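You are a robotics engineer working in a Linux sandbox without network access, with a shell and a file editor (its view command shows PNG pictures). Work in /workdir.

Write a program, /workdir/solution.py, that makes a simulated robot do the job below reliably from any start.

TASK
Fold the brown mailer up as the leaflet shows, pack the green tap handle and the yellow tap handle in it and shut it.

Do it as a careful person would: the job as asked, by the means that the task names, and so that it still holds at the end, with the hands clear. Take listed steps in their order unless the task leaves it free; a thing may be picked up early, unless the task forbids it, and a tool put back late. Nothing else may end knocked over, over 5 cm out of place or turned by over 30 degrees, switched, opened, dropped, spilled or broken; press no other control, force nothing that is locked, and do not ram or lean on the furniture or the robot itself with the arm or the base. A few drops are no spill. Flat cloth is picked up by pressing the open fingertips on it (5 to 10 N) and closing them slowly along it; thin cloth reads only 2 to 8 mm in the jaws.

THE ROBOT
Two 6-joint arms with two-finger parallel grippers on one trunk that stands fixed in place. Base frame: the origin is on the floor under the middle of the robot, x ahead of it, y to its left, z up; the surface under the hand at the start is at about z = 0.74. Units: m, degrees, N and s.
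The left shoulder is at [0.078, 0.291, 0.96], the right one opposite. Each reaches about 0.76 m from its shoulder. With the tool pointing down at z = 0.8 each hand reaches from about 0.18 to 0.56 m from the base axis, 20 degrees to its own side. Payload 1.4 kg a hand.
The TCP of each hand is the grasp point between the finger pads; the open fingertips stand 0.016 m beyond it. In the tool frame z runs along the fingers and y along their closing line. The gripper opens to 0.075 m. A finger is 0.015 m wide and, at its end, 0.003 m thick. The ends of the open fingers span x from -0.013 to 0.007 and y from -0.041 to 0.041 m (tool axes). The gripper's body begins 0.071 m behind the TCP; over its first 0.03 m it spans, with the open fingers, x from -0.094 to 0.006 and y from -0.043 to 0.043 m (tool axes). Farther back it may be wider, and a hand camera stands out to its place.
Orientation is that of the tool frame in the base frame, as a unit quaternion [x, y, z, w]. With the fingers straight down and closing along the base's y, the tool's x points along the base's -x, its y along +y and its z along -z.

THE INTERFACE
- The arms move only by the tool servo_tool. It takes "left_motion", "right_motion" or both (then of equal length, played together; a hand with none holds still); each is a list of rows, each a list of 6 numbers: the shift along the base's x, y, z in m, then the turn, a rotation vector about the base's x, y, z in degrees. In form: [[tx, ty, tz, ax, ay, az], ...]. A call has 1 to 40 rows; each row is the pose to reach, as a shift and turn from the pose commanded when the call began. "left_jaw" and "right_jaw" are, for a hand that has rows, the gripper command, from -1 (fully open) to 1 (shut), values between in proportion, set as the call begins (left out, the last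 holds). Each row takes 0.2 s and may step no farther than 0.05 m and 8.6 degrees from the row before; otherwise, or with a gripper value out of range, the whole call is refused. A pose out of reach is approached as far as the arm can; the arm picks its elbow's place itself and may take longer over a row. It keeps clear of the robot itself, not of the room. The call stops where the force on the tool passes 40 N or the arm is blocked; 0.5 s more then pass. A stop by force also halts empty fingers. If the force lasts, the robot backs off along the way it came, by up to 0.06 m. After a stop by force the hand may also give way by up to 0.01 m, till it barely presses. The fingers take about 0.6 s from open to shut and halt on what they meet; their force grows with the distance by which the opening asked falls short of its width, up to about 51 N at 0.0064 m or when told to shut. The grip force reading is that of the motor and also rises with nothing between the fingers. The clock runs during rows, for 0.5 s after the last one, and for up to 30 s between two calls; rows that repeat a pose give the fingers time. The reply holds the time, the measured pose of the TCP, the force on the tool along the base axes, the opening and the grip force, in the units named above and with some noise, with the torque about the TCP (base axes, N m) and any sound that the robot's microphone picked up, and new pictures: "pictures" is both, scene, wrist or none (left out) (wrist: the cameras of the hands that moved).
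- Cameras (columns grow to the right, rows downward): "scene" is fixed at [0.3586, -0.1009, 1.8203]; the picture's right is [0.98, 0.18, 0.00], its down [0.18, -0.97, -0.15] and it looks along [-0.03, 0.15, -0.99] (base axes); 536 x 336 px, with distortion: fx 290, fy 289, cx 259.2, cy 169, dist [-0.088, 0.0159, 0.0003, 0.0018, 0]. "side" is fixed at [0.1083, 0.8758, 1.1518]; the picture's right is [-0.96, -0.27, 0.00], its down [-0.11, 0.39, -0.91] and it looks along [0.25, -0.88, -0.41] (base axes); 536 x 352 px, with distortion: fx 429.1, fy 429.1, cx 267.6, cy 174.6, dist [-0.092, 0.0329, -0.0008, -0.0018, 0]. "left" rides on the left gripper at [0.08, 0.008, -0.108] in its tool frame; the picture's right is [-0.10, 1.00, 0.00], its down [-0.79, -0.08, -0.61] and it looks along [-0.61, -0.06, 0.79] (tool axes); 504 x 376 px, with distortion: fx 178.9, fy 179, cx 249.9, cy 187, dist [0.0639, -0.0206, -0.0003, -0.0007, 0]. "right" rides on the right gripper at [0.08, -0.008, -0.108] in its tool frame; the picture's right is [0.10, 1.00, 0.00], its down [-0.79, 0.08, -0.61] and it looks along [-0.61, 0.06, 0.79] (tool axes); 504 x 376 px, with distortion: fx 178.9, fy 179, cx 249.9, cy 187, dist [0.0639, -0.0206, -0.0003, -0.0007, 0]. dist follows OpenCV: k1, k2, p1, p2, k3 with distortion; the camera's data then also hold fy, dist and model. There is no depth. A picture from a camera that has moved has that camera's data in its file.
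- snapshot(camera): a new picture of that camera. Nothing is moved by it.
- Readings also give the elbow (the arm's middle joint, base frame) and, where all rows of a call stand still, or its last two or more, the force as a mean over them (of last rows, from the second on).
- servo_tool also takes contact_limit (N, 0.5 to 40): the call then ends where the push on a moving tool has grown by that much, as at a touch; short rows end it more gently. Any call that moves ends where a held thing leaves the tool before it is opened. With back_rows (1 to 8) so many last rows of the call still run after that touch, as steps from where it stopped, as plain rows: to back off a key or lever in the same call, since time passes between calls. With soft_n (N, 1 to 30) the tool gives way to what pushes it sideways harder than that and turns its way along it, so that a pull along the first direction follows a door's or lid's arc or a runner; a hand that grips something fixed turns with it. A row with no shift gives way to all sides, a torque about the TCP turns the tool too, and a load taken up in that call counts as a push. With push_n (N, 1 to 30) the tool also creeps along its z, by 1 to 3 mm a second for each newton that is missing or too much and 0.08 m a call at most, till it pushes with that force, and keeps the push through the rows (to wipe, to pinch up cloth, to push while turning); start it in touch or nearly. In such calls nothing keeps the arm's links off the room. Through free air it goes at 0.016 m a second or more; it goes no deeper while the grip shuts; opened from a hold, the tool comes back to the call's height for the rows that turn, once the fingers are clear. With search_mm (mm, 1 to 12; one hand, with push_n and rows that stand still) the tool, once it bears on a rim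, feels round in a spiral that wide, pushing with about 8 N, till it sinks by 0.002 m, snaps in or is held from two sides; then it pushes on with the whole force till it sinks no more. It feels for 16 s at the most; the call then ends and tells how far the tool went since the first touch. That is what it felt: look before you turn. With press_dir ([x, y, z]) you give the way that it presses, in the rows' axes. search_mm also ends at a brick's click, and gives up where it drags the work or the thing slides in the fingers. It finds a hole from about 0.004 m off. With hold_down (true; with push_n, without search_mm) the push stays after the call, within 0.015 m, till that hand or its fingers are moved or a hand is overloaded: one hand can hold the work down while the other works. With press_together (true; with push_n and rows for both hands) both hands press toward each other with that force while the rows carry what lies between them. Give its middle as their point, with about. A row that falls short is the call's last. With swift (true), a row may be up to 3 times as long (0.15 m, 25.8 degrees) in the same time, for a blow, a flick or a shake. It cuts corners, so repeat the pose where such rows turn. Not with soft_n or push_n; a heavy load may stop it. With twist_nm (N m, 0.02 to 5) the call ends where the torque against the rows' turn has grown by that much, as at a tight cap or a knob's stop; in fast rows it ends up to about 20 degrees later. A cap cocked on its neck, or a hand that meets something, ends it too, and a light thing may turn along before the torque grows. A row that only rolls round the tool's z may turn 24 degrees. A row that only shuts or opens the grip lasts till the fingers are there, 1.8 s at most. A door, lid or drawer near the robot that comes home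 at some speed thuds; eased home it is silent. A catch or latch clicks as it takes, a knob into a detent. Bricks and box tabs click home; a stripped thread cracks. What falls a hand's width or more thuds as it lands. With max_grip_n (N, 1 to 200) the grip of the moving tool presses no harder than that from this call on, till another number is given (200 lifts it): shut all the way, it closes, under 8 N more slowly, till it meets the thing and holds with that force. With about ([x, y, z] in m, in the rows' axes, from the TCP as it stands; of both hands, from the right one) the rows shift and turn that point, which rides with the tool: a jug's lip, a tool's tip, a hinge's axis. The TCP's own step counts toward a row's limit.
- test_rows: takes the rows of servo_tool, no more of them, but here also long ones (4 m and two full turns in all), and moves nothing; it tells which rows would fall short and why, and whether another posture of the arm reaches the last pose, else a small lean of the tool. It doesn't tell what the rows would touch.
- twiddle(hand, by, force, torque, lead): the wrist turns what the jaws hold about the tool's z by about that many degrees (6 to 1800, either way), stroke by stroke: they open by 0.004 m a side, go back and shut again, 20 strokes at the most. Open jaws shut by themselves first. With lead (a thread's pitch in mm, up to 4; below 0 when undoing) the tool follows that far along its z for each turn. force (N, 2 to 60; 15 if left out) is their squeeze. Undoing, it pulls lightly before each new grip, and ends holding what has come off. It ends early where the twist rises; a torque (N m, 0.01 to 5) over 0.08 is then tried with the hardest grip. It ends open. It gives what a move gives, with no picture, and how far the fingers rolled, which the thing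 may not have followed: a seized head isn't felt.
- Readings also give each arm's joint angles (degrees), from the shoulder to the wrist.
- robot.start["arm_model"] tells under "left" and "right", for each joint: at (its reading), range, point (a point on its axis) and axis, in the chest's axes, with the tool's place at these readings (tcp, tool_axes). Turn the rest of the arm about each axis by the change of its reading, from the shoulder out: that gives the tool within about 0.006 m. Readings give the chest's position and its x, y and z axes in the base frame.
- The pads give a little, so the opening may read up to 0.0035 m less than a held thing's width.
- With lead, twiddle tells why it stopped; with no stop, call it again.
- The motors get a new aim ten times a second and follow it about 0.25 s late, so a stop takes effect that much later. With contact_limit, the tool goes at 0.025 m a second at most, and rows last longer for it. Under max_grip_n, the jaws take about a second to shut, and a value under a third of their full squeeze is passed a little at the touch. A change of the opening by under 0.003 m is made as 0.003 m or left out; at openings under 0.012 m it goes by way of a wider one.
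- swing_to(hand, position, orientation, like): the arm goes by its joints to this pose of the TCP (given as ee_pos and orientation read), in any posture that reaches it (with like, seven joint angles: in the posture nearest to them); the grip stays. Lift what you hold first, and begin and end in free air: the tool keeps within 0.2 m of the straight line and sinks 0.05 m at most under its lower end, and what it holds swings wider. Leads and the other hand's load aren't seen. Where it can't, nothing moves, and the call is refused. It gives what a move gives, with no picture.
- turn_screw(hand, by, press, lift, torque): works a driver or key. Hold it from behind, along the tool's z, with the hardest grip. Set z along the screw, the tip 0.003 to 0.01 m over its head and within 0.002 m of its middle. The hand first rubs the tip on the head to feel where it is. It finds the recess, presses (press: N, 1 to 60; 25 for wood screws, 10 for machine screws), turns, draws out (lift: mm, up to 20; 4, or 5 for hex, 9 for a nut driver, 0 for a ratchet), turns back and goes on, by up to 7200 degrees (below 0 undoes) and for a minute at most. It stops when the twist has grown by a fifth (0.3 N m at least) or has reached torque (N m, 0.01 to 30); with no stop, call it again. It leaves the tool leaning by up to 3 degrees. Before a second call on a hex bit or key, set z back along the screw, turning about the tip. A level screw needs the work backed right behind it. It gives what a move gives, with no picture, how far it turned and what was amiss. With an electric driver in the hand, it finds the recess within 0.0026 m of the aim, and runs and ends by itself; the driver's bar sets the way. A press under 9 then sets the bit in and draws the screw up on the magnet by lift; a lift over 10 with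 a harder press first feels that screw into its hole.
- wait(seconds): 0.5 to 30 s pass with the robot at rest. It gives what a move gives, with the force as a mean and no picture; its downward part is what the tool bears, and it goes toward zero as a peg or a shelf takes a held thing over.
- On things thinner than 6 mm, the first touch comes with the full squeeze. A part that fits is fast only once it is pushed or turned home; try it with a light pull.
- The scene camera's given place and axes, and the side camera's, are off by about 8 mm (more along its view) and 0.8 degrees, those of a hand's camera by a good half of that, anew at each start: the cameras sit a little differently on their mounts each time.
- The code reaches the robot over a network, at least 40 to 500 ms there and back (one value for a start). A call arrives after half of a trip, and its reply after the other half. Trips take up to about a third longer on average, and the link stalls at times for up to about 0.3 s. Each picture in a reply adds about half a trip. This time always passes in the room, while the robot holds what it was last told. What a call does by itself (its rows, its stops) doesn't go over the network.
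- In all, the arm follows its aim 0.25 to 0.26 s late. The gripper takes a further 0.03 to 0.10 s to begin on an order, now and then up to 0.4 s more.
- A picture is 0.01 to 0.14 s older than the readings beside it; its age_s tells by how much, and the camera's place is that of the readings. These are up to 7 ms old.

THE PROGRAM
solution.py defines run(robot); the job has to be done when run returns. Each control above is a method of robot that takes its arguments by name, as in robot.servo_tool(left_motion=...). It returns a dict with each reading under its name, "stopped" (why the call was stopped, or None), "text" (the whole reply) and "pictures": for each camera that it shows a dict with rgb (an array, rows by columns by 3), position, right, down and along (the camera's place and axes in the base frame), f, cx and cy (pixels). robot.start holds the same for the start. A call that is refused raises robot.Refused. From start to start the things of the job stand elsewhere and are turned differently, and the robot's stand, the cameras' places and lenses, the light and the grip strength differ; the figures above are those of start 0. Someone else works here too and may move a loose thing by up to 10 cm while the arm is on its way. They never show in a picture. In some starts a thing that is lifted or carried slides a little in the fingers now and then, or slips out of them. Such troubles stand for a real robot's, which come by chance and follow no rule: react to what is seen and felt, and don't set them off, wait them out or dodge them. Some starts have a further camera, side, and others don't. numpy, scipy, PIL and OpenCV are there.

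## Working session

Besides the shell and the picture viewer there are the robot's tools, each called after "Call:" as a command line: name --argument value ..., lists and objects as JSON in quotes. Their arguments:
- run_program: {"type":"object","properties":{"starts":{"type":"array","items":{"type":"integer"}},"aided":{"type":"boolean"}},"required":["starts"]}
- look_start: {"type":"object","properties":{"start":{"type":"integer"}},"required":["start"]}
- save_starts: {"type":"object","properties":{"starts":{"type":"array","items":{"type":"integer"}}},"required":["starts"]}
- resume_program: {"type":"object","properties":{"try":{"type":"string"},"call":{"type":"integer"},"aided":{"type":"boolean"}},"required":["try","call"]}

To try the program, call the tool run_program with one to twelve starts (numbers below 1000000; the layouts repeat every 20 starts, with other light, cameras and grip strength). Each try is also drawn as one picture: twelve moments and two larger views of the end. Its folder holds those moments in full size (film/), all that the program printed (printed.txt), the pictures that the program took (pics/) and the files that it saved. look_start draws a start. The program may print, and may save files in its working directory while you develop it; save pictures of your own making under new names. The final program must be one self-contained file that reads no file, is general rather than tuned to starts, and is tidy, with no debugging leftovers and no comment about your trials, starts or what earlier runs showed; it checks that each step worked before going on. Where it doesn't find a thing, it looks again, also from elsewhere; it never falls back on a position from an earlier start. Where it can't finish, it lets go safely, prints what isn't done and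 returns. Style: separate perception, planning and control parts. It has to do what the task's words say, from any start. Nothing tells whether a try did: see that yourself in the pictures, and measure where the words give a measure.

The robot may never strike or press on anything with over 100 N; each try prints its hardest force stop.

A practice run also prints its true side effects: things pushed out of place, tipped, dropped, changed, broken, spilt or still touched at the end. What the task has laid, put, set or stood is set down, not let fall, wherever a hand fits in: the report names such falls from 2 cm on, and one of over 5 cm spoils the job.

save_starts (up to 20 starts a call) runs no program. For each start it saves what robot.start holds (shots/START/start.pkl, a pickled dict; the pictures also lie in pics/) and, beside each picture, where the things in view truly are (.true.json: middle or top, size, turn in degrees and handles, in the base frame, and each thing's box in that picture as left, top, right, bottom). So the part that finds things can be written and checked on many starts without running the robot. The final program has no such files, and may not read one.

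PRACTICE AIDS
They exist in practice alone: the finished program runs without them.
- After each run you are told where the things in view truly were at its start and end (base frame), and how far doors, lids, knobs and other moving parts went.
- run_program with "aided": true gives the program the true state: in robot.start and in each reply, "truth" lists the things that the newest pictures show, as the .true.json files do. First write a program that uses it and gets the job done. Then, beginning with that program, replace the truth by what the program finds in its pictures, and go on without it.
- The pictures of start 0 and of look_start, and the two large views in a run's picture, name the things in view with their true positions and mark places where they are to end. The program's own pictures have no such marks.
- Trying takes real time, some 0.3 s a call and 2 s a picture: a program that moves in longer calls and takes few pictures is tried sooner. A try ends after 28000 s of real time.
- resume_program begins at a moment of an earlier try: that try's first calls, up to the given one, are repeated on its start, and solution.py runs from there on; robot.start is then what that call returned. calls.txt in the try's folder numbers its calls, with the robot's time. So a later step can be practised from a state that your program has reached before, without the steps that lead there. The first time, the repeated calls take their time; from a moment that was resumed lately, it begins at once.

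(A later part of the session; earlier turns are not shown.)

```bash
cd /workdir; cat src/30_* src/32_* src/35_*
```

```text
# ======================================================================================
# Perception
# ======================================================================================

def ramp(values, low, high):
    return np.clip((values - low) / (high - low), 0, 1)


def balanced(rgb):
    """The picture without its colour cast: what is nearly grey in it is made grey."""
    rgb = np.asarray(rgb, np.float32) + 2
    grey = rgb.mean(axis=2, keepdims=True)
    tint = (rgb / grey)[((grey > 45) & (grey < 235))[..., 0]]
    cast = np.ones(3)
    for spread in (0.15, 0.08, 0.05):
        near = np.abs(tint - cast).max(axis=1) < spread
        cast = np.median(tint[near], axis=0) if near.sum() > 500 else cast
    return rgb / cast.astype(np.float32)


class View:
    """One picture, with its lens and the pose (camera to base frame) at which it is taken to be."""

    def __init__(self, name, picture):
        self.name = name
        self.rgb = balanced(picture["rgb"])
        self.focal = np.array([picture["f"], picture.get("fy", picture["f"])])
        self.centre = np.array([picture["cx"], picture["cy"]])
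        self.dist = np.array(picture.get("dist", np.zeros(5)), float)
        self.given = pose(axes(picture["along"], picture["right"]), np.array(picture["position"]) * 1000)
        self.pose = self.given
        self.grey = self.rgb.mean(axis=2)
        self.red_over_blue = self.rgb[..., 0] - self.rgb[..., 2]
        red, green, blue = np.moveaxis(cv2.GaussianBlur(self.rgb, (0, 0), 0.7), 2, 0)
        self.warmth = (red - blue) / (red + blue + 10)
        self.greenness = (2 * green - red - blue) / (2 * green + red + blue + 20)
        self.clear = np.ones(self.grey.shape, np.uint8)
        self.joints = None
        self.opening = None

    def pixels(self, local):
        """Pixels of points given in the camera's frame."""
        xy = local[..., :2] / np.maximum(local[..., 2:], 1.0)
        x, y = xy[..., 0], xy[..., 1]
        r2 = np.minimum(x * x + y * y, 3.5)
        k1, k2, p1, p2, k3 = self.dist
        bent = xy * (1 + r2 * (k1 + r2 * (k2 + r2 * k3)))[..., None]
        bent += np.stack([2 * p1 * x * y + p2 * (r2 + 2 * x * x), p1 * (r2 + 2 * y * y) + 2 * p2 * x * y], -1)
        return bent * self.focal + self.centre

    def project(self, points):
        return self.pixels(carry(inverse(self.pose), points))

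    def read(self, image, points):
        """An image's values where these points show; 0 for those that don't."""
        local = carry(inverse(self.pose), points)
        pixels = self.pixels(local).astype(np.float32).reshape(len(points), -1, 2)
        values = cv2.remap((image * self.clear).astype(np.float32), pixels, None, cv2.INTER_LINEAR)
        return values.reshape(local.shape[:-1]) * (local[..., 2] > 30)

    def hide(self, parts, margin=3):
        """Leaves out of account what these convex parts cover."""
        for part in parts:
            local = carry(inverse(self.pose), part)
            local = local[local[:, 2] > 30]
            if len(local) > 2:
                hull = cv2.convexHull(np.int32(np.round(self.pixels(local))))
                cv2.fillConvexPoly(self.clear, hull, 0)
                cv2.polylines(self.clear, [hull], True, 0, 2 * margin)

    @property
    def card(self):
        """1 where the picture has the card's colour, -1 where it has not."""
        return 2 * ramp(self.warmth, 0.1, 0.24) - 1


def sample(image, pixels):
    return map_coordinates(image, [pixels[..., 1], pixels[..., 0]], order=1, cval=np.nan)


def strongest(response, offsets):
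    """Offset, to a fraction of a step, and height of the peak in each row."""
    response = np.nan_to_num(response)
    rows = np.arange(len(response))
    k = response[:, 1:-1].argmax(axis=1) + 1
    a, b, c = response[rows, k - 1], response[rows, k], response[rows, k + 1]
    shift = np.clip(0.5 * (a - c) / np.minimum(a - 2 * b + c, -1e-9), -1, 1)
    return offsets[k] + shift * (offsets[1] - offsets[0]), b, k


def image_normals(view, local, along, outward):
    """Pixels of edge points given in the camera's frame, and the edges' outward normals there."""
    uv = view.pixels(local)
    normals = unit((view.pixels(local + along) - uv)[:, ::-1] * [1, -1])
    return uv, normals * np.sign(((view.pixels(local + outward) - uv) * normals).sum(axis=1))[:, None]


def blank_outline(spacing=4.0):
    """Points on the top face's outline of the flat blank, with outward normals; slits are left out."""
    points, normals = [], []
    for _, _, _, outline in PANELS.values():
        corners = np.array([c[:2] for c in outline], float)
        turn = np.sign(cv2.contourArea(corners.astype(np.float32), oriented=True))
        for a, b, (_, _, cut) in zip(corners, np.roll(corners, -1, axis=0), outline):
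            length = np.linalg.norm(b - a)
            if cut and length > 5:
                count = max(1, int(length / spacing))
                points += [a + (b - a) * (k + 0.5) / count for k in range(count)]
                normals += [turn * np.array([b[1] - a[1], a[0] - b[0]]) / length] * count
    points, normals = np.array(points), np.array(normals)
    free = ~on_blank(points + 4.5 * normals)
    return np.c_[points[free], np.full(free.sum(), CARD)], np.c_[normals[free], np.zeros(free.sum())]


def blank_mask():
    """The flat blank at a pixel a mm, its origin at MASK_ORIGIN."""
    mask = np.zeros((2 * MASK_ORIGIN, 2 * MASK_ORIGIN), np.uint8)
    for _, _, _, outline in PANELS.values():
        cv2.fillPoly(mask, [np.int32(np.round([np.add(c[:2], MASK_ORIGIN) for c in outline]))], 1)
    return mask


def on_blank(points):
    ij = np.clip(np.round(points[..., :2]).astype(int) + MASK_ORIGIN, 0, 2 * MASK_ORIGIN - 1)
    return BLANK_MASK[ij[..., 1], ij[..., 0]] > 0


MASK_ORIGIN = 320
BLANK_MASK = blank_mask()
OUTLINE, OUTLINE_NORMALS = blank_outline()


def find_outline(view, blank_to_camera, reach):
    """Where the card's colour ends near each point of the flat blank's outline: points, pixels, normals."""
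    local, turn = carry(blank_to_camera, OUTLINE), blank_to_camera[:3, :3].T
    uv, normals = image_normals(view, local, np.cross(OUTLINE_NORMALS, [0, 0, 1]) @ turn, OUTLINE_NORMALS @ turn)
    offsets = np.arange(-reach - 4, reach + 4.01, 0.5)
    line = uv[:, None] + normals[:, None] * offsets[:, None]
    warmth, grey = sample(view.red_over_blue, line), sample(view.grey, line)
    fall = -gaussian_filter1d(np.nan_to_num(warmth), 2, axis=1, order=1)[:, 7:-7]
    offset, strength, k = strongest(fall, offsets[7:-7])
    rows = np.arange(len(uv))
    inside, outside = grey[rows, k], grey[rows, k + 14]
    good = (strength > 0.016 * inside) & (outside > 0.55 * inside) & np.isfinite(grey).all(axis=1) & (local[:, 2] > 30)
    good &= sample(view.clear.astype(np.float32), uv + normals * offset[:, None]) > 0.9
    if view.joints is not None:
        good &= uv[:, 1] < view.centre[1] + 70
    return OUTLINE[good], (uv + normals * offset[:, None])[good], normals[good]


SIGHT_PIVOT = np.array([0, 0, 150.0])
ARM_NOISE = np.array([0.25, 0.25, 0.25, 0.8, 0.8, 0.8])


def pose_error(t):
    """A small move in a camera's frame, as a turn about and a shift of a point near the fingertips."""
    return np.r_[rotation_vector(t), carry(t, SIGHT_PIVOT) - SIGHT_PIVOT]


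def align_blank(view, blank_to_camera, reaches=(14, 8, 4, 2, 2)):
    """The flat blank's pose in a camera's frame, from a guess; its weight, and how many edge points fit."""
    x = np.zeros(6)

    def moved(x):
        return pose(None, x[3:]) @ turn_about(SIGHT_PIVOT, x[:3]) @ blank_to_camera

    for reach in reaches:
        points, pixels, normals = find_outline(view, moved(x), reach)
        fit = least_squares(lambda x: np.r_[((view.pixels(carry(moved(x), points)) - pixels) * normals).sum(axis=1),
                                            x[:3] / 12, x[3:] / 33], x, loss="cauchy", f_scale=reach / 6)
        x = fit.x
    covariance = np.linalg.inv(fit.jac.T @ fit.jac + 1e-4 * np.eye(6)) + np.diag(ARM_NOISE ** 2)
    return moved(x), np.linalg.inv(np.linalg.cholesky(covariance)), int((np.abs(fit.fun[:-6]) < 0.8).sum())


FINGER_EDGES = (((7, 2.6, 13), (7, 4.85, 0), (0, 1, 0)), ((7, 4.8, 0), (7, 6.3, -9), (0, 1, 0)),
                ((7, 7.5, -13), (7, 19.6, -42), (0, 1, 0)), ((-6.8, 0.3, 15.8), (-30.6, 0.3, -17.4), (0, -1, 0)))


def finger_edges(opening):
    """Points, directions and outward normals of the fingers' outlines as the hand's camera sees them."""
    points, along, outward = [], [], []
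    for s in (1, -1):
        flip = np.array([1, s, 1])
        for a, b, out in FINGER_EDGES:
            a, b = ((np.array(p) + [0, opening / 2, 0]) * flip for p in (a, b))
            for share in np.linspace(0.05, 0.95, 8):
                points.append(a + (b - a) * share)
                along.append(unit(b - a))
                outward.append(np.array(out) * flip)
    return np.array(points), np.array(along), np.array(outward, float)


def find_fingers(views, mount):
    """How far a hand's camera sits from its given place, from the outline of the fingers in its pictures."""
    view = views[0]
    bright = np.log(np.max([v.rgb.max(axis=2) for v in views], axis=0) + 10)
    points, along, outward = finger_edges(np.median([v.opening for v in views]))
    shift = np.zeros(3)
    for reach in (12, 8, 4, 2):
        to_camera = inverse(pose(None, shift) @ mount)
        turn = to_camera[:3, :3].T
        uv, normals = image_normals(view, carry(to_camera, points), along @ turn, outward @ turn)
        offsets = np.arange(-reach - 3, reach + 3.01, 0.5)
        profile = np.exp(sample(bright, uv[:, None] + normals[:, None] * offsets[:, None]))
        offset, _, _ = strongest(gaussian_filter1d(profile, 2, axis=1, order=1)[:, 5:-5], offsets[5:-5])
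        pixels = uv + normals * offset[:, None]
        fit = least_squares(lambda x: np.r_[((view.pixels(carry(inverse(pose(None, x) @ mount), points)) - pixels)
                                             * normals).sum(axis=1), x / 10], shift, loss="cauchy", f_scale=reach / 5)
        shift = fit.x
    return shift


def spread_out(places, points):
    """A thing's points for many places (x, y, yaw) of it on the table."""
    c, s = cos(places[:, 2:]), sin(places[:, 2:])
    x, y, z = points.T
    return np.stack(np.broadcast_arrays(places[:, :1] + c * x - s * y, places[:, 1:2] + s * x + c * y, TABLE_Z + z), -1)


def match(patterns, guess, spans, steps):
    """The place (x, y, yaw) on the table at which a thing's patterns score best, and that score.

    A pattern is a view, an image of it, points of the thing and their weights.
    """
    def score(places):
        return sum(view.read(image, spread_out(places, points)) @ weights for view, image, points, weights in patterns)

    best, spans, steps = (np.array(a, float) for a in (guess, spans, steps))
    while True:
        ticks = [np.arange(-n, n + 1) * step for n, step in zip(np.round(spans / steps), steps)]
        grid = best + np.stack(np.meshgrid(*ticks), axis=-1).reshape(-1, 3)
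        scores = np.concatenate([score(part) for part in np.array_split(grid, len(grid) // 500 + 1)])
        best = grid[scores.argmax()]
        if steps[0] < 0.8:
            return best, scores.max()
        spans, steps = 1.5 * steps, steps / 2


def contrast(inside, outside):
    """Points and weights that score 1 where an image is 1 at the first points and -1 at the others."""
    return np.vstack([inside, outside]), np.r_[np.full(len(inside), 0.5 / len(inside)),
                                               np.full(len(outside), -0.5 / len(outside))]


def find_blank(view, guess, spans):
    """The flat blank's place, roughly, and how well it fits there."""
    points = contrast((OUTLINE - 10 * OUTLINE_NORMALS)[::3], (OUTLINE + 10 * OUTLINE_NORMALS)[::3])
    place, score = match([(view, view.card, *points)], guess, spans, (16, 16, 6))
    return planar(*place), score


def find_leaflet(view):
    """The leaflet's place, from its pale brown against the table's grey, and how well it fits there."""
    def rim(inset):
        half, up = LEAFLET_WIDTH / 2 - inset, np.linspace(inset, LEAFLET_LENGTH - 60, 12)
        return on_leaflet(np.vstack([lattice([inset], np.linspace(-half, half, 24)), lattice(up, [-half, half])]))

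    brown = 2 * ramp(view.warmth, 0.025, 0.07) - 1
    points = contrast(np.vstack([rim(5), rim(15), rim(60)]), np.vstack([rim(-5), rim(-15)]))
    place, score = match([(view, brown, *points)], (680, 0, 0), (210, 320, 20), (14, 20, 5))
    return planar(*place), score


def handle_colours(view, colour):
    """1 where the picture has the colour of a handle's body, -1 where it has that of its label."""
    if colour == "green":
        return ((ramp(view.greenness, 0.015, 0.05) - ramp(-view.greenness, 0.02, 0.07))
                * (1 - ramp(np.abs(view.warmth), 0.12, 0.2)))
    return ramp(view.greenness, 0.03, 0.07) * ramp(view.warmth, 0.15, 0.25) - ramp(-view.warmth, 0.04, 0.14)


def handle_pattern():
    points = lattice(np.arange(-59.5, 74, 3.0), np.arange(-16.5, 17, 3.0))
    points = at_height(points[np.abs(points[:, 1]) < np.interp(points[:, 0], *HANDLE_PROFILE.T)], HANDLE_TOP)
    label = (np.abs(points[:, 0] - 35) < 34) & (np.abs(points[:, 1]) < 14)
    return contrast(points[~label], points[label])


HANDLE_PATTERN = handle_pattern()
TABLE_GRID = at_height(lattice(np.arange(150, 800, 6.0), np.arange(-720, 640, 6.0)), TABLE_Z + HANDLE_TOP)


def find_handle(view, colour, near=None, within=160.0):
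    """A handle's place, anywhere or near a point, and how well it fits there."""
    image = handle_colours(view, colour)
    grid = TABLE_GRID if near is None else TABLE_GRID[np.linalg.norm(TABLE_GRID - near, axis=1) < within]
    labels = grid[view.read(image, grid) < -0.4]
    crowd = cKDTree(labels).query_ball_point(labels, 22, return_length=True)
    found = [((0, 0, 0), 0.0)]
    while len(labels) and len(found) < 6:
        middle = labels[crowd.argmax()]
        points, weights = HANDLE_PATTERN
        place, score = match([(view, image, points - [35, 0, 0], weights)], (*middle[:2], 0), (18, 18, 180), (6, 6, 10))
        found.append((place, score))
        others = np.linalg.norm(labels - middle, axis=1) > 45
        labels, crowd = labels[others], crowd[others]
    place, score = max(found, key=lambda item: item[1])
    return planar(*place) @ pose(None, (-35, 0, 0)), score


def fit_arms(arms, sightings, fingers, blank):
    """Joint offsets and camera mounts of both arms, and the blank's pose, from the hands' views of it.

    A sighting is a hand, its joint readings, the blank's pose in its camera and the weight of that pose.
    """
    spread = np.r_[np.tile(np.r_[[3.0] * 6, [4.0] * 3, [0.3] * 3], 2), [30.0] * 3]

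    def unpack(x):
        parts = dict(zip(HANDS, (x[:12], x[12:24])))
        mounts = {hand: shifted(arms[hand].mount, p[6:9]) @ pose(rotation(p[9:])) for hand, p in parts.items()}
        return parts, mounts, blank @ planar(*x[24:], z=0)

    def residuals(x):
        parts, mounts, place = unpack(x)
        out = [x / spread] + [(parts[hand][6:9] - fingers[hand]) / 1.0 for hand in HANDS]
        for hand, joints, seen, weight in sightings:
            camera = arms[hand].chain.forward(joints + parts[hand][:6]) @ mounts[hand]
            out.append(weight @ pose_error(inverse(camera) @ place @ inverse(seen)))
        return np.concatenate(out)

    fit = least_squares(residuals, np.zeros(27), loss="soft_l1")
    fit = least_squares(residuals, fit.x, loss="cauchy", f_scale=2.0)
    parts, mounts, place = unpack(fit.x)
    misfits = np.sqrt((fit.fun[33:].reshape(-1, 6) ** 2).mean(axis=1))
    return {hand: p[:6] for hand, p in parts.items()}, mounts, place, misfits


def calibrate_arms(arms, views, blank):
    """Joint offsets and camera mounts of both arms, and the blank's pose, from each hand's views of it."""
    fingers = {hand: find_fingers(views[hand], arms[hand].mount) for hand in HANDS}
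    looks = [(hand, view) for hand in HANDS for view in views[hand]]
    guesses = [inverse(view.pose) @ find_blank(view, place_of(blank), (80, 80, 12))[0] for _, view in looks]
    for reaches in ((14, 8, 4, 2, 2), (6, 3, 2, 2)):
        aligned = [align_blank(view, guess, reaches) for (_, view), guess in zip(looks, guesses)]
        sightings = [(hand, view.joints, seen, weight)
                     for (hand, view), (seen, weight, count) in zip(looks, aligned) if count > 60]
        offsets, mounts, blank, misfits = fit_arms(arms, sightings, fingers, blank)
        guesses = [inverse(arms[hand].chain.forward(view.joints + offsets[hand]) @ mounts[hand]) @ blank
                   for hand, view in looks]
    for hand in HANDS:
        if sum(misfit < 2 for sighting, misfit in zip(sightings, misfits) if sighting[0] == hand) < 5:
            raise Trouble(f"the {hand} hand's camera does not make the blank out")
    return offsets, mounts, blank


def calibrate_fixed(view, blank):
    """A fixed camera's pose, from its view of the flat blank at a known place."""
    def camera(x):
        return pose(rotation(x[:3]) @ view.given[:3, :3], view.given[:3, 3] + x[3:])

    def residuals(x):
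        off = ((view.pixels(carry(inverse(camera(x)) @ blank, points)) - pixels) * normals).sum(axis=1)
        return np.r_[0.3 * off, 0.3 * x[:3] / 0.8, 0.3 * x[3:] / 10]

    x, seen = np.zeros(6), inverse(view.pose) @ find_blank(view, place_of(blank), (64, 64, 12))[0]
    for reach in (3, 2, 2):
        points, pixels, normals = find_outline(view, seen, reach)
        x = least_squares(residuals, least_squares(residuals, x).x, loss="soft_l1", f_scale=0.2).x
        seen = inverse(camera(x)) @ blank
    return camera(x)
```

```bash
cd /workdir; cat src/40_* src/45_* src/47_*
```

```text
# ======================================================================================
# Planning
# ======================================================================================

UP = np.array([0.0, 0.0, 1.0])
DOWN = np.diag([-1.0, 1.0, -1.0])


class Step:
    """A pose of the tool, and the force with which the fingertips are to push there."""

    def __init__(self, tool, push=(0, 0, 0)):
        self.pose = tool
        self.push = np.asarray(push, float)


def as_step(step):
    return step if isinstance(step, Step) else Step(step)


def placed(matrix, position, across=0.0, along=1.5):
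    """The pose of a tool with these axes that has a point level with its fingertips at a position."""
    return pose(matrix, np.asarray(position, float) - matrix @ [along, across, TIP_Z])


def shifted(t, shift):
    return pose(None, shift) @ t


def drawn_back(t, distance):
    return t @ pose(None, (0, 0, -distance))


def row_count(a, b, speed, spin, point=TIP):
    shift = np.linalg.norm(carry(b, point) - carry(a, point))
    turn = np.linalg.norm(rotation_vector(b[:3, :3] @ a[:3, :3].T))
    return max(1, int(np.ceil(max(shift / speed, turn / spin) - 1e-6)))


def subdivide(start, path, speed, spin):
    """The path in steps of one row, with the fingertips on straight lines."""
    steps = []
    for end in map(as_step, path):
        count = max(row_count(start.pose, end.pose, speed, spin),
                    int(np.ceil(np.linalg.norm(end.push - start.push) / 3 - 1e-6)))
        a, b = carry(start.pose, TIP), carry(end.pose, TIP)
        turn = rotation_vector(end.pose[:3, :3] @ start.pose[:3, :3].T)
        for share in np.arange(1, count + 1) / count:
            steps.append(Step(placed(rotation(turn * share) @ start.pose[:3, :3], a + (b - a) * share, along=0),
                              start.push + (end.push - start.push) * share))
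        start = end
    return steps


def between(keys, spacing):
    """Rows of numbers, filled in evenly so that the first column changes by no more than the spacing."""
    keys = np.array(keys, float)
    rows = [keys[0]]
    for a, b in zip(keys, keys[1:]):
        rows += list(np.linspace(a, b, int(np.ceil(abs(b[0] - a[0]) / spacing + 1e-6)) + 1)[1:])
    return rows


DETOURS = [(0, 0, 60), (0, 0, 130), (0, 70, 20), (0, 80, 90), (0, 160, 60), (0, 150, 150), (-70, 0, 120),
           (-70, 120, 120), (60, 80, 120)]


class Router:
    """Finds a way for one arm through free air, past some things and the other arm."""

    def __init__(self, chain, side, opening, things, other):
        self.chain, self.side = chain, side
        cloud = hand_cloud(opening)
        self.cloud = cloud[np.unique(np.round(cloud / 9), axis=0, return_index=True)[1]]
        self.trees = cKDTree(things), cKDTree(other)

    def gaps(self, q):
        """The gaps to the things, the other arm, the table and the trunk."""
        hand = carry(self.chain.forward(q), self.cloud)
        middles, radii = (part[8:] for part in link_balls(self.chain, q))
        gaps = [min(tree.query(hand, distance_upper_bound=45)[0].min(),
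                    (tree.query(middles, distance_upper_bound=90)[0] - radii).min()) for tree in self.trees]
        return np.array(gaps + [min(distance(hand).min(), (distance(middles) - radii).min())
                                for distance in (lambda p: p[:, 2] - TABLE_Z, trunk_distance)])

    def marks(self, q):
        return carry(self.chain.forward(q), [TIP, (90, 0, -110), (-94, 0, -60), (-44, 0, -200)])

    def span(self, a, b):
        """About how far the hand goes between two postures."""
        return max(np.linalg.norm(self.marks(a) - self.marks(b), axis=1).max(), 2.0 * np.abs(a - b).max())

    def stops(self, q):
        """Postures near this one that may lead round an obstacle."""
        tool = self.chain.forward(q)
        poses = [tool @ pose(None, (0, 0, -50))] + [shifted(tool, np.multiply(d, (1, self.side, 1))) for d in DETOURS]
        return [s for s in (self.chain.solve(t, q) for t in poses) if s is not None and self.chain.margin(s) > 8]

    def route(self, start, end, room):
        """Postures from start to end, the ends left out. Less room is asked for near an end that has less."""
        ends = [(self.marks(q), self.gaps(q)) for q in (start, end)]

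        def clear(q):
            marks = self.marks(q)
            need = np.min([gaps - 3 + 0.25 * np.linalg.norm(marks - at, axis=1).max() for at, gaps in ends], axis=0)
            return np.all(self.gaps(q) >= np.minimum(need, room * np.array([1, 1, 1, 0.5])))

        def open_between(a, b):
            line = np.linspace(a, b, int(self.span(a, b) / 10) + 2)[1:-1]
            return all(map(clear, line[2::5])) and all(map(clear, line))

        if open_between(start, end):
            return []
        rest = self.chain.solve(placed(DOWN, (360, 330 * self.side, TABLE_Z + 200)), self.chain.rest)
        nodes = [start, end] + list(filter(clear, self.stops(start) + self.stops(end)
                                           + self.stops((start + end) / 2) + [rest]))
        costs = np.array([[self.span(a, b) + 40 for b in nodes] for a in nodes])
        checked = set()
        while True:
            before = dijkstra(costs, indices=1, return_predecessors=True)[1]
            if before[0] < 0:
                return None
            way = [0]
            while way[-1] != 1:
                way.append(before[way[-1]])
            for i, j in zip(way, way[1:]):
                if (i, j) not in checked and not open_between(nodes[i], nodes[j]):
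                    costs[i, j] = costs[j, i] = np.inf
                    break
                checked.add((i, j))
            else:
                return [nodes[i] for i in way[1:-1]]

    def allows(self, seed, tools):
        """Whether the arm can go through these poses of the tool, well within its range and clear of the things."""
        q = self.chain.posture(tools[0], seed)
        for tool in tools:
            q = None if q is None else self.chain.solve(tool, q)
            if q is None or self.chain.margin(q) < 6 or np.any(self.gaps(q) < [15, 15, 0, 8]):
                return False
        return True

    def plan(self, start, target):
        """Tool poses that lead from a posture to the target."""
        end = self.chain.posture(target, start, LEEWAY)
        for room in () if end is None else (28.0, 18.0, 10.0):
            stops = self.route(start, end, room)
            if stops is not None:
                stops = [start] + stops + [end]
                return [self.chain.forward(q) for a, b in zip(stops, stops[1:])
                        for q in np.linspace(a, b, int(self.span(a, b) / 30) + 2)[1:]]
        raise Unreachable("an arm has no free way to where it has to go")


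# Moves at the mailer are planned in its frame for the left hand, and mirrored for the right one.
MIRROR = {"left": np.eye(4), "right": np.diag([1.0, -1.0, 1.0, 1.0])}
BOX = {"back": 89.0, "front": 89.0, **{f"{hand} {name}": angle for hand in HANDS for name, angle in (
    ("outer", 90.0), ("top", 86.0), ("inner", 94.0), ("front ear", 90.0), ("back ear", 90.0))}}


def leaning(out, back=0.0, spin=0.0):
    """Axes of a tool that points down, is spun (90 puts its camera outboard) and leans outward and to the lid."""
    return rotation([-out, back, 0]) @ rotation([0, 0, -spin]) @ DOWN


def touching(lean, point, direction=-UP, force=0.0, clear=0.0):
    """The step at which shut fingers push on a surface at this point, or stand clear of it."""
    matrix, direction = leaning(*lean), unit(direction)
    lead = np.abs(direction @ matrix[:, :2]) @ [5.5, 2.3] + clear
    return Step(placed(matrix, point - direction * lead), direction * force)


def pushing(panel, folds, spot, lean, force=0.0, clear=0.0):
    """The step at which shut fingers push on a panel's outer face, at a spot of the flat blank."""
    t = panel_poses(folds)[panel]
    return touching(lean, carry(t, [*spot, 0]), t[:3, 2], force, clear)


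def aside(hand):
    """A pose in the base frame in which a hand is out of the way."""
    return placed(leaning(0, 0, 20 * SIDE[hand]), (280, 520 * SIDE[hand], TABLE_Z + 220))


def searching(hand):
    """Poses in the base frame from which a hand's camera sees its side of the table."""
    return [placed(leaning(0, -25), (x, y * SIDE[hand], TABLE_Z + 230)) for x, y in ((400, 420), (400, 180), (290, 300))]


def lookout(hand, place):
    """A pose in the base frame from which a hand's camera sees all of the mailer."""
    return placed(leaning(25 * SIDE[hand]),
                  (np.clip(place[0, 3] + 30, 340, 450), np.clip(place[1, 3], -60, 60) + 170 * SIDE[hand], TABLE_Z + 175))


# Looks at the flat blank: the lean, then the place of the fingertips.
CALIBRATION_LOOKS = [placed(leaning(*look[:3]), look[3:]) for look in (
    (25, 0, 0, 30, 170, 175), (0, -25, -20, 60, 130, 110), (5, -10, 0, 30, 190, 75), (45, -10, 0, 50, 170, 75),
    (35, 20, 30, 70, 90, 90), (0, -5, 50, 40, 30, 100), (30, -30, 85, 0, 60, 85), (10, 0, 100, 60, 90, 120),
    (40, 0, 90, 20, 40, 100), (35, 0, -50, 40, 100, 120))]

# Ways to hold the mailer down: the lean, the spot, the force and the opening.
HOLDS = {"lid": ((40, 0, 90), (160, 15), 20, JAW_SPAN), "front wall": ((28, 0, 90), (-84, 10), 16, 0),
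         "floor's front": ((30, -20, 90), (-32, -10), 18, 0), "floor's back": ((25, -5, 90), (24, 20), 18, 0),
         "floor's side": ((35, 0, 90), (0, 55), 18, 0)}


# Strips of card far apart, which fingertips can push by either edge: the middle, and the way from there to an edge.
SIDE_STRIPS = np.array([[(0, 205, 0), (49.7, 0, 0)], [(0, -205, 0), (49.7, 0, 0)]])
END_STRIPS = np.array([[(235, 0, 0), (0, 91.2, 0)], [(-77, 0, 0), (0, 148.7, 0)]])


def pushing_spots(motion, flat, across):
    """Two spots at the card's edge, each after the one beside it at which the fingertip comes down.
    In the notches beside the wings, the fingertips cage the flat blank."""
    if flat and not across:
        return np.array([[(120, 135 * s, 0), (114, 113 * s, 0)] for s in (1, -1)])
    middles, halves = (END_STRIPS if across else SIDE_STRIPS).swapaxes(0, 1)
    speeds = ((carry(motion, middles) - middles) * unit(halves)).sum(axis=1)
    edges = halves * np.where(speeds + 0.4 * speeds[::-1] > 0, -1, 1)[:, None]
    return np.stack([middles + edges + 11 * unit(edges), middles + edges], axis=1)


def sliding(place, goal, flat):
    """Steps in the base frame for both hands, which push the card toward a goal by its edges; where it ends.
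    The first step and the last one are beside the card."""
    start, change = place_of(place), place_of(goal) - place_of(place)
    change[2] = np.clip(wrap(change[2]), -40, 40)
    across = abs(cos(start[2] + change[2] / 2)) < 0.7
    places = [planar(*(start + share * change))
              for share in np.linspace(0, 1, int((np.linalg.norm(change[:2]) + 2.5 * abs(change[2])) / 7) + 3)]
    spots = pushing_spots(inverse(places[0]) @ places[1], flat, across)
    paths = {}
    for (hand, side), (beside, spot) in zip(SIDE.items(), sorted(spots, key=lambda s: -carry(place, s[1])[1])):
        points = np.array([carry(place, beside), *(carry(t, spot) for t in places), carry(places[-1], beside)])
        turns = [wrap(2 * (yaw_of(t) + 90 * across)) / 2 for t in (place, *places, places[-1])]
        back = -np.clip((points[:, 0].max() - 400) / 6, 0, 32)
        ways = np.diff(points, axis=0, prepend=points[:1])
        paths[hand] = [Step(touching((6 * side, back, 90 * side - turn), point).pose,
                            1.2 * way / max(np.linalg.norm(way), 1.5) - 2.5 * UP)
                       for point, turn, way in zip(points, np.unwrap(turns, period=180), ways)]
    return paths, places[-1]


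class Flap:
    """A flat flap that a fingertip flicks up by its edge, so that the fingers can then scoop it up."""

    def __init__(self, panel, edge, flick_x, flick_lean, scoop_x, scoop_lean, scoop_opening, scoop_height, scoop_depth):
        self.panel, self.edge, self.flick_x, self.flick_lean = panel, edge, flick_x, flick_lean
        self.scoop_x, self.scoop_lean, self.opening = scoop_x, scoop_lean, scoop_opening
        self.height, self.depth = scoop_height, scoop_depth

    def nail(self, beyond, z, push=(0, 0, 0)):
        """The open hand with its outboard fingertip so far beyond the edge."""
        return Step(placed(leaning(*self.flick_lean), (self.flick_x, self.edge + beyond, z), JAW_SPAN / 2, 5), push)

    def rim(self, hand, folds):
        """How far out and how high the flap's edge is."""
        return np.abs(carry(panel_poses(folds)[f"{hand} {self.panel}"], (self.scoop_x, self.edge * SIDE[hand], 0))[1:])

    def scooping(self, y, z):
        """Poses of the leaning hand that take the edge between its fingers."""
        low = max(self.height, z - 0.55 * self.opening * sin(self.scoop_lean[0]))
        return [placed(leaning(*self.scoop_lean), (self.scoop_x, y + beyond, low + above), self.opening / 2)
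                for beyond, above in ((26, 27), (20, 9), (16, 0), (-self.depth, 0))]


class Wing(Flap):
    def __init__(self):
        super().__init__("wing", 144.0, 169, (7, -18), 169, (50, 0), 30, 3, 8)
        self.grasp = placed(leaning(50), (self.scoop_x, WING_Y + 28 * cos(40), CARD / 2 + 28 * sin(40)))

    def flick(self, z):
        length = self.edge - WING_Y
        arc = [self.nail((length - 3) * cos(a) - length, z + length * sin(a), (0, 0.12 * a - 12, 0))
               for a in range(4, 41, 4)]
        return [self.nail(-4, z, (0, -2, -2)), self.nail(-3, z, (0, -12, -3))], arc


class SideFlap(Flap):
    """The outer wall, its top and the inner wall of one side."""

    def __init__(self):
        super().__init__("inner", RIM_Y, -26, (7, -8), -8, (50, -12), 36, 5, 14)
        self.grasp = self.held(4, 38)

    def flick(self, z):
        arc = [self.nail(59 * cos(a) - 61, z + 59 * sin(a), (0, -force * cos(0.7 * a), -force * sin(0.7 * a)))
               for a, force in between([(3, 8), (15, 8), (60, 5), (88, 5)], 4)]
        return [self.nail(-4, z, (0, -2, -2)), self.nail(-3, z, (0, -6, -3))], arc

    def held(self, outer, top):
        """The fingers pinch the inner wall."""
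        t = panel_poses({"left outer": outer, "left top": top})["left inner"]
        return placed(leaning(min(90 - outer - top, 50), -12), carry(t, (self.scoop_x, INNER_Y + 34, CARD / 2)))

    def raising(self):
        return ([self.held(*key) for key in between([(8, 37), (50, 30), (92, 8)], 6)]
                + [self.held(*key) for key in between([(86, 10), (50, 25)], 6)])

    def behind(self, outer, force=0.0, clear=0.0):
        """Shut fingers push on the outer wall."""
        return pushing("left outer", {"left outer": outer}, (self.scoop_x, OUTER_Y + 52), (56, -12, 0), force, clear)

    def rolling(self):
        """Openings and steps with which the inboard finger rolls the inner wall over, while the other one
        keeps the outer wall up."""
        for rolled, outer, reach, lean, opening, force in (
                (28, 90, 8, 56, 26, 1), (36, 90, 25, 54, 44, 1.5), (50, 91, 42, 50, 60, 2), (58, 92, 43, 42, 60, 2.5),
                (72, 91, 42, 32, 57, 2.5), (90, 90, 42, 18, 54, 2.5), (103, 90, 42, 10, 51, 3),
                (116, 90, 42, 5, 48, 3), (128, 90, 42, 2, 43, 3), (140, 90, 42, 0, 38, 3)):
            top = min(0.77 * rolled, 90)
            t = panel_poses({"left outer": outer, "left top": top, "left inner": rolled - top})["left inner"]
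            yield opening, Step(placed(leaning(lean, -12), carry(t, (self.scoop_x, INNER_Y + reach, -1.2)),
                                       -opening / 2 - 1.15), t[:3, 2] * force)
        for opening, z in ((28, 24), (19, 22)):
            yield opening, Step(self.astride(opening, z))

    def astride(self, opening, z):
        return placed(leaning(0, -12), (self.scoop_x, 105 - opening / 2, z))


WING, SIDE_FLAP = Wing(), SideFlap()


def swinging(grasp, crease, angles, force=0.0):
    """Steps with which a hand that holds the wing swings all beyond the front or the back crease up."""
    return [Step(turn_about(np.array([crease, 0, CARD / 2]), (0, -a, 0)) @ grasp,
                 np.array([-sin(a), 0, cos(a)]) * force * min(a / 15, 1)) for a in angles]


def wall_steps(wall, keys, spacing=5):
    """Steps that push on a wall. A key: angle, way up the wall, y, lean (three numbers), force, clearance."""
    x, way = (BACK_X, 1) if wall == "back" else (FRONT_X, -1)
    return [pushing(wall, {wall: k[0]}, (x + way * k[1], k[2]), k[3:6], *k[6:]) for k in between(keys, spacing)]


def back_wall_moves(angle):
    """Under the raised lid, up with it, down along its back to the wall, over with that, and back."""
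    under = (angle, 178, 72, 66, -18, 16, 0, 10)
    return (wall_steps("back", [(angle, 178, 175, 62, -18, 16, 0, 10), under]),
            wall_steps("back", [under, (40, 178, 72, 66, -12, 12, 0.3, 8), (70, 178, 72, 62, 0, 12, 1.4, 4),
                                (110, 178, 74, 42, 22, 32, 1.4, 0)]),
            wall_steps("back", [(110, r, 89 - r / 12, 40, 26, 33, 250 / r, 0) for r in (150, 120, 95, 75, 57)]),
            wall_steps("back", [(110, 57, 84, 40, 26, 33, 4.5, 0), (120, 57, 84, 37, 26, 35, 7, 0),
                                (156, 56, 84, 30, 30, 35, 10, 0)], 4),
            wall_steps("back", [(146, 54, 84, 34, 30, 35, 5, 0), (125, 52, 84, 56, 24, 30, 2, 0),
                                (100, 52, 84, 72, 12, 20, 0, 0)], 4))


def front_wall_moves(angle):
    """To behind the front wall, up and over with it, and back."""
    keys = [(angle, 52, 62, 22, -34, 80, 0, 12), (60, 50, 62, 18, -38, 82, 3.5, 3), (90, 50, 62, 22, -34, 82, 5, 0),
            (156, 50, 76, 35, -20, 88, 5.5, 0)]
    return (wall_steps("front", [(angle, 70, 62, 22, -34, 80, 0, 14)])[0],
            wall_steps("front", keys[:1] + [key for key in keys[1:] if key[0] > angle + 10]),
            wall_steps("front", [(156, 50, 76, 35, -20, 88, 2, 0), (110, 50, 72, 28, -28, 85, 1, 0),
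                                 (68, 50, 66, 22, -34, 82, 0, 0)]))


# Keys for folding an ear in: its angle, the lean (three numbers), the force.
EAR_KEYS = {"back": [(-25, 42, 5, 85, 0), (0, 42, 5, 85, 0.5), (45, 45, -5, 75, 1.6), (90, 45, -18, 70, 1.7),
                     (125, 35, -30, 80, 1.7), (170, 28, -28, 95, 2)],
            "front": [(-25, 35, -25, 85, 0), (0, 35, -25, 85, 0.5), (45, 42, -15, 100, 1.6), (90, 42, 0, 100, 1.7),
                      (125, 38, 15, 88, 1.7), (170, 30, 22, 82, 2)]}


def ear_moves(wall, angle):
    """Round with the ear of a wall that stands at this angle, and back."""
    ear, keys = f"left {wall} ear", EAR_KEYS[wall]
    spot = (BACK_X + 22 if wall == "back" else FRONT_X - 22, EAR_Y + 30)
    return ([pushing(ear, {wall: angle, ear: k[0]}, spot, k[1:4], k[4]) for k in between(keys, 8)],
            [pushing(ear, {wall: angle, ear: k[0]}, spot, k[1:4])
             for k in between(keys[:2:-1] + [(65, *keys[3][1:])], 8)])


def on_ears(front, back, force=0.0, clear=0.0, inset=0.0):
    """The opening and the step with which the heels of the fingers lie on the top edges of the two ears on the
    hand's own side, when the walls stand at these angles."""
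    up, out = 51.0 - 0.55 * inset, 36.0 + 0.84 * inset
    (a, z_a), (b, z_b) = ((BACK_X + up * cos(w) - out * sin(w), up * sin(w) + out * cos(w)) for w in (front, back))
    position = ((b - a) / 2, EAR_Y, (z_a + z_b) / 2 + CARD / 2 + clear)
    return a + b - 2, Step(placed(leaning(44, 0, -90), position, along=-17) @ pose(None, (0, 0, 14)), -force * UP)


# Ways to hold the box by a wall: the pose, and the most that the wall reads in the jaws.
WALL_GRIPS = {"near wall": (placed(leaning(50, 0, 90), (FRONT_X, 50, 46)), 4.5),
              "side wall": (SIDE_FLAP.astride(10, 28), 11.0)}


def lid_panels(lid, tuck=0.0):
    return panel_poses({**BOX, "lid": lid, "tuck": tuck})


def on_tuck(lid, tuck, lag=0.0, x=246, clear=-CARD / 2, opening=0.0):
    """The hand at the tuck flap's side edge: it pinches it or, when open, has the rear finger behind it."""
    t = lid_panels(lid, tuck)["tuck"]
    matrix = rotation([0, -lag, 0]) @ t[:3, :3] @ axes((-cos(62), -sin(62), 0), (-sin(62), cos(62), 0))
    return placed(matrix, carry(t, (x, 62, -clear)), opening / 2 * np.sign(matrix[0, 1]))


def tuck_moves(lid):
    """To behind the tuck flap, up with the lid, and round with the flap and back."""
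    hooks = [(lid, 8 - lid, 14)] + [key for key in ((-30, 36, 0), (-10, 12, 0), (0, 4, 0)) if key[0] > lid]
    return ([on_tuck(angle, 0, lag, 240, clear, 50) for angle, lag, clear in hooks], on_tuck(-5, 0, 4),
            [on_tuck(*key) for key in ((-12, 20), (-20, 45), (-28, 70), (-34, 95), (-38, 112), (-25, 88), (-10, 70),
                                       (10, 52), (28, 38), (15, 44), (2, 50))])


WING_OPENING = 54.0
WING_AXES = axes((-cos(54), -sin(54), 0), (sin(54), -cos(54), 0))


def behind_wing(lid, wing, force=0.0, clear=0.0):
    """The rear finger of the open hand pushes on a wing of the upright lid."""
    t, normal = lid_panels(lid)["lid"], np.array([0, -sin(wing), cos(wing)])
    point = np.array([154, WING_Y + 40 * cos(wing), CARD / 2 + 40 * sin(wing) + 2.2 * force * cos(wing)])
    return Step(t @ placed(WING_AXES, point - normal * (4 + clear) - UP * (WING_OPENING / 2 + 1.2)),
                t[:3, :3] @ normal * force)


def round_wing(lid, depth):
    """The fingers stand on both sides of the lid and the folded wing."""
    return lid_panels(lid)["lid"] @ placed(WING_AXES, (154, WING_Y - 32, depth))


def backstop(force=0.0, clear=0.0):
    return pushing("back", BOX, (BACK_X + 42, 20), (46, 20, 25), force, clear)


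CREASE_STIFFNESS = 3.2
TUCK_REST = 52.0
# Keys for leading the tuck flap in: the lid's angle, the flap's, and the fingertips' ways from the crease between them.
CLASP_KEYS = [(48, 76, 46, 24), (48, 92, 42, 27), (48, 104, 38, 29), (49, 112, 35, 31)]
# Keys for pressing the lid down: its angle, the hand's lean, the force and the opening.
PRESS_KEYS = [(66, -30, 3.5, 44), (69, -22, 4, 49), (73, -15, 4.5, 55), (80, -12, 5, 60), (91, -8, 9, 60)]


def lid_spot(panel, way, lid, tuck=0.0):
    return carry(lid_panels(lid, tuck)[panel], (TUCK_X + way, -16, 0))


def over_lid(lean):
    return rotation([0, lean, 0]) @ leaning(18, 0, 90)


def on_flap(lid, force=0.0, clear=0.0):
    """The front fingertip of the open hand presses straight down on the tuck flap, which brings the lid down."""
    matrix, tuck = over_lid(-12), TUCK_REST + min(5 * force, 8)
    return Step(placed(matrix, lid_spot("tuck", 42, lid, tuck) + clear * UP, -30 * np.sign(matrix[0, 1])), -force * UP)


def on_lid(lid, lean, force, opening):
    """The rear fingertip of the open hand presses the lid down."""
    matrix = over_lid(lean)
    return Step(placed(matrix, lid_spot("lid", -30, lid), opening / 2 * np.sign(matrix[0, 1])), -force * UP)


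def clasping(lid, tuck, on_flap, on_top):
    """The opening and the step with which the rear fingertip holds the lid and the front one bends the tuck flap."""
    panels, length = lid_panels(lid, tuck), TUCK_X - LID_X
    front, rear = lid_spot("tuck", on_flap, lid, tuck), lid_spot("lid", -on_top, lid)
    bending = CREASE_STIFFNESS * (tuck - TUCK_REST) / on_flap
    holding = (CREASE_STIFFNESS * (0.42 * lid + 7) - bending * (on_flap + length * cos(tuck))) / (length - on_top)
    x, _, z = rear - front
    return np.hypot(x, z), Step(placed(over_lid(-np.degrees(np.arctan2(z, x))), (front + rear) / 2),
                                bending * panels["tuck"][:3, 2] + max(holding, 0) * panels["lid"][:3, 2])


HOVER = 78 * UP
CARRY_HEIGHT = 14.0


def handle_grasps():
    """Poses of the tool in a handle's frame, the upright ones first. The fingers' heels stay off the handle."""
    return [placed(rotation([roll, 0, 0]) @ rotation([0, 0, flip]) @ rotation([0, pitch, 0]) @ DOWN, (12, 0, 5))
            for pitch in (0, -12, 12, -24, -36, -48) for roll in (0, 8, -8)[:1 if pitch > -20 else 3]
            for flip in (0, 180)]


def berths(hand):
    """Ways to end with a handle beside the room that the folding needs."""
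    return [[planar(400, 415 * SIDE[hand], yaw, TABLE_Z + z) for z in (CARRY_HEIGHT, 0)] for yaw in (0, 180)]


def packings(hand, box):
    """Ways to end with a handle in the box: from beside it, up, over the side wall and down along a long wall."""
    x, tilt = (22, 9) if hand == "left" else (-16, -7)
    ways = []
    for yaw in (90, -90):
        inside = pose(rotation([0, -tilt, 0]), (x, 0, CARD + 2)) @ planar(0, 0, yaw, 0)
        ways.append([box @ place for place in (planar(-10, 225 * SIDE[hand], yaw, CARRY_HEIGHT),
                                               planar(-10, 225 * SIDE[hand], yaw, 82),
                                               shifted(inside, inside[:3, :3] @ HOVER), inside)])
    return ways


def carrying(place, goal):
    """Ways for a handle from its place to a goal: lifted a little and turned one way round or the other."""
    start, change = place_of(place), place_of(goal[0]) - place_of(place)
    for turn in (wrap(change[2]), wrap(change[2]) - 360 * np.sign(wrap(change[2]))):
        yield [planar(*(start + share * np.r_[change[:2], turn]), TABLE_Z + CARRY_HEIGHT)
               for share in np.linspace(0, 1, 12, endpoint=False)] + goal


def turning(way):
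    return np.abs(wrap(np.diff([yaw_of(stop) for stop in way]))).sum()
```

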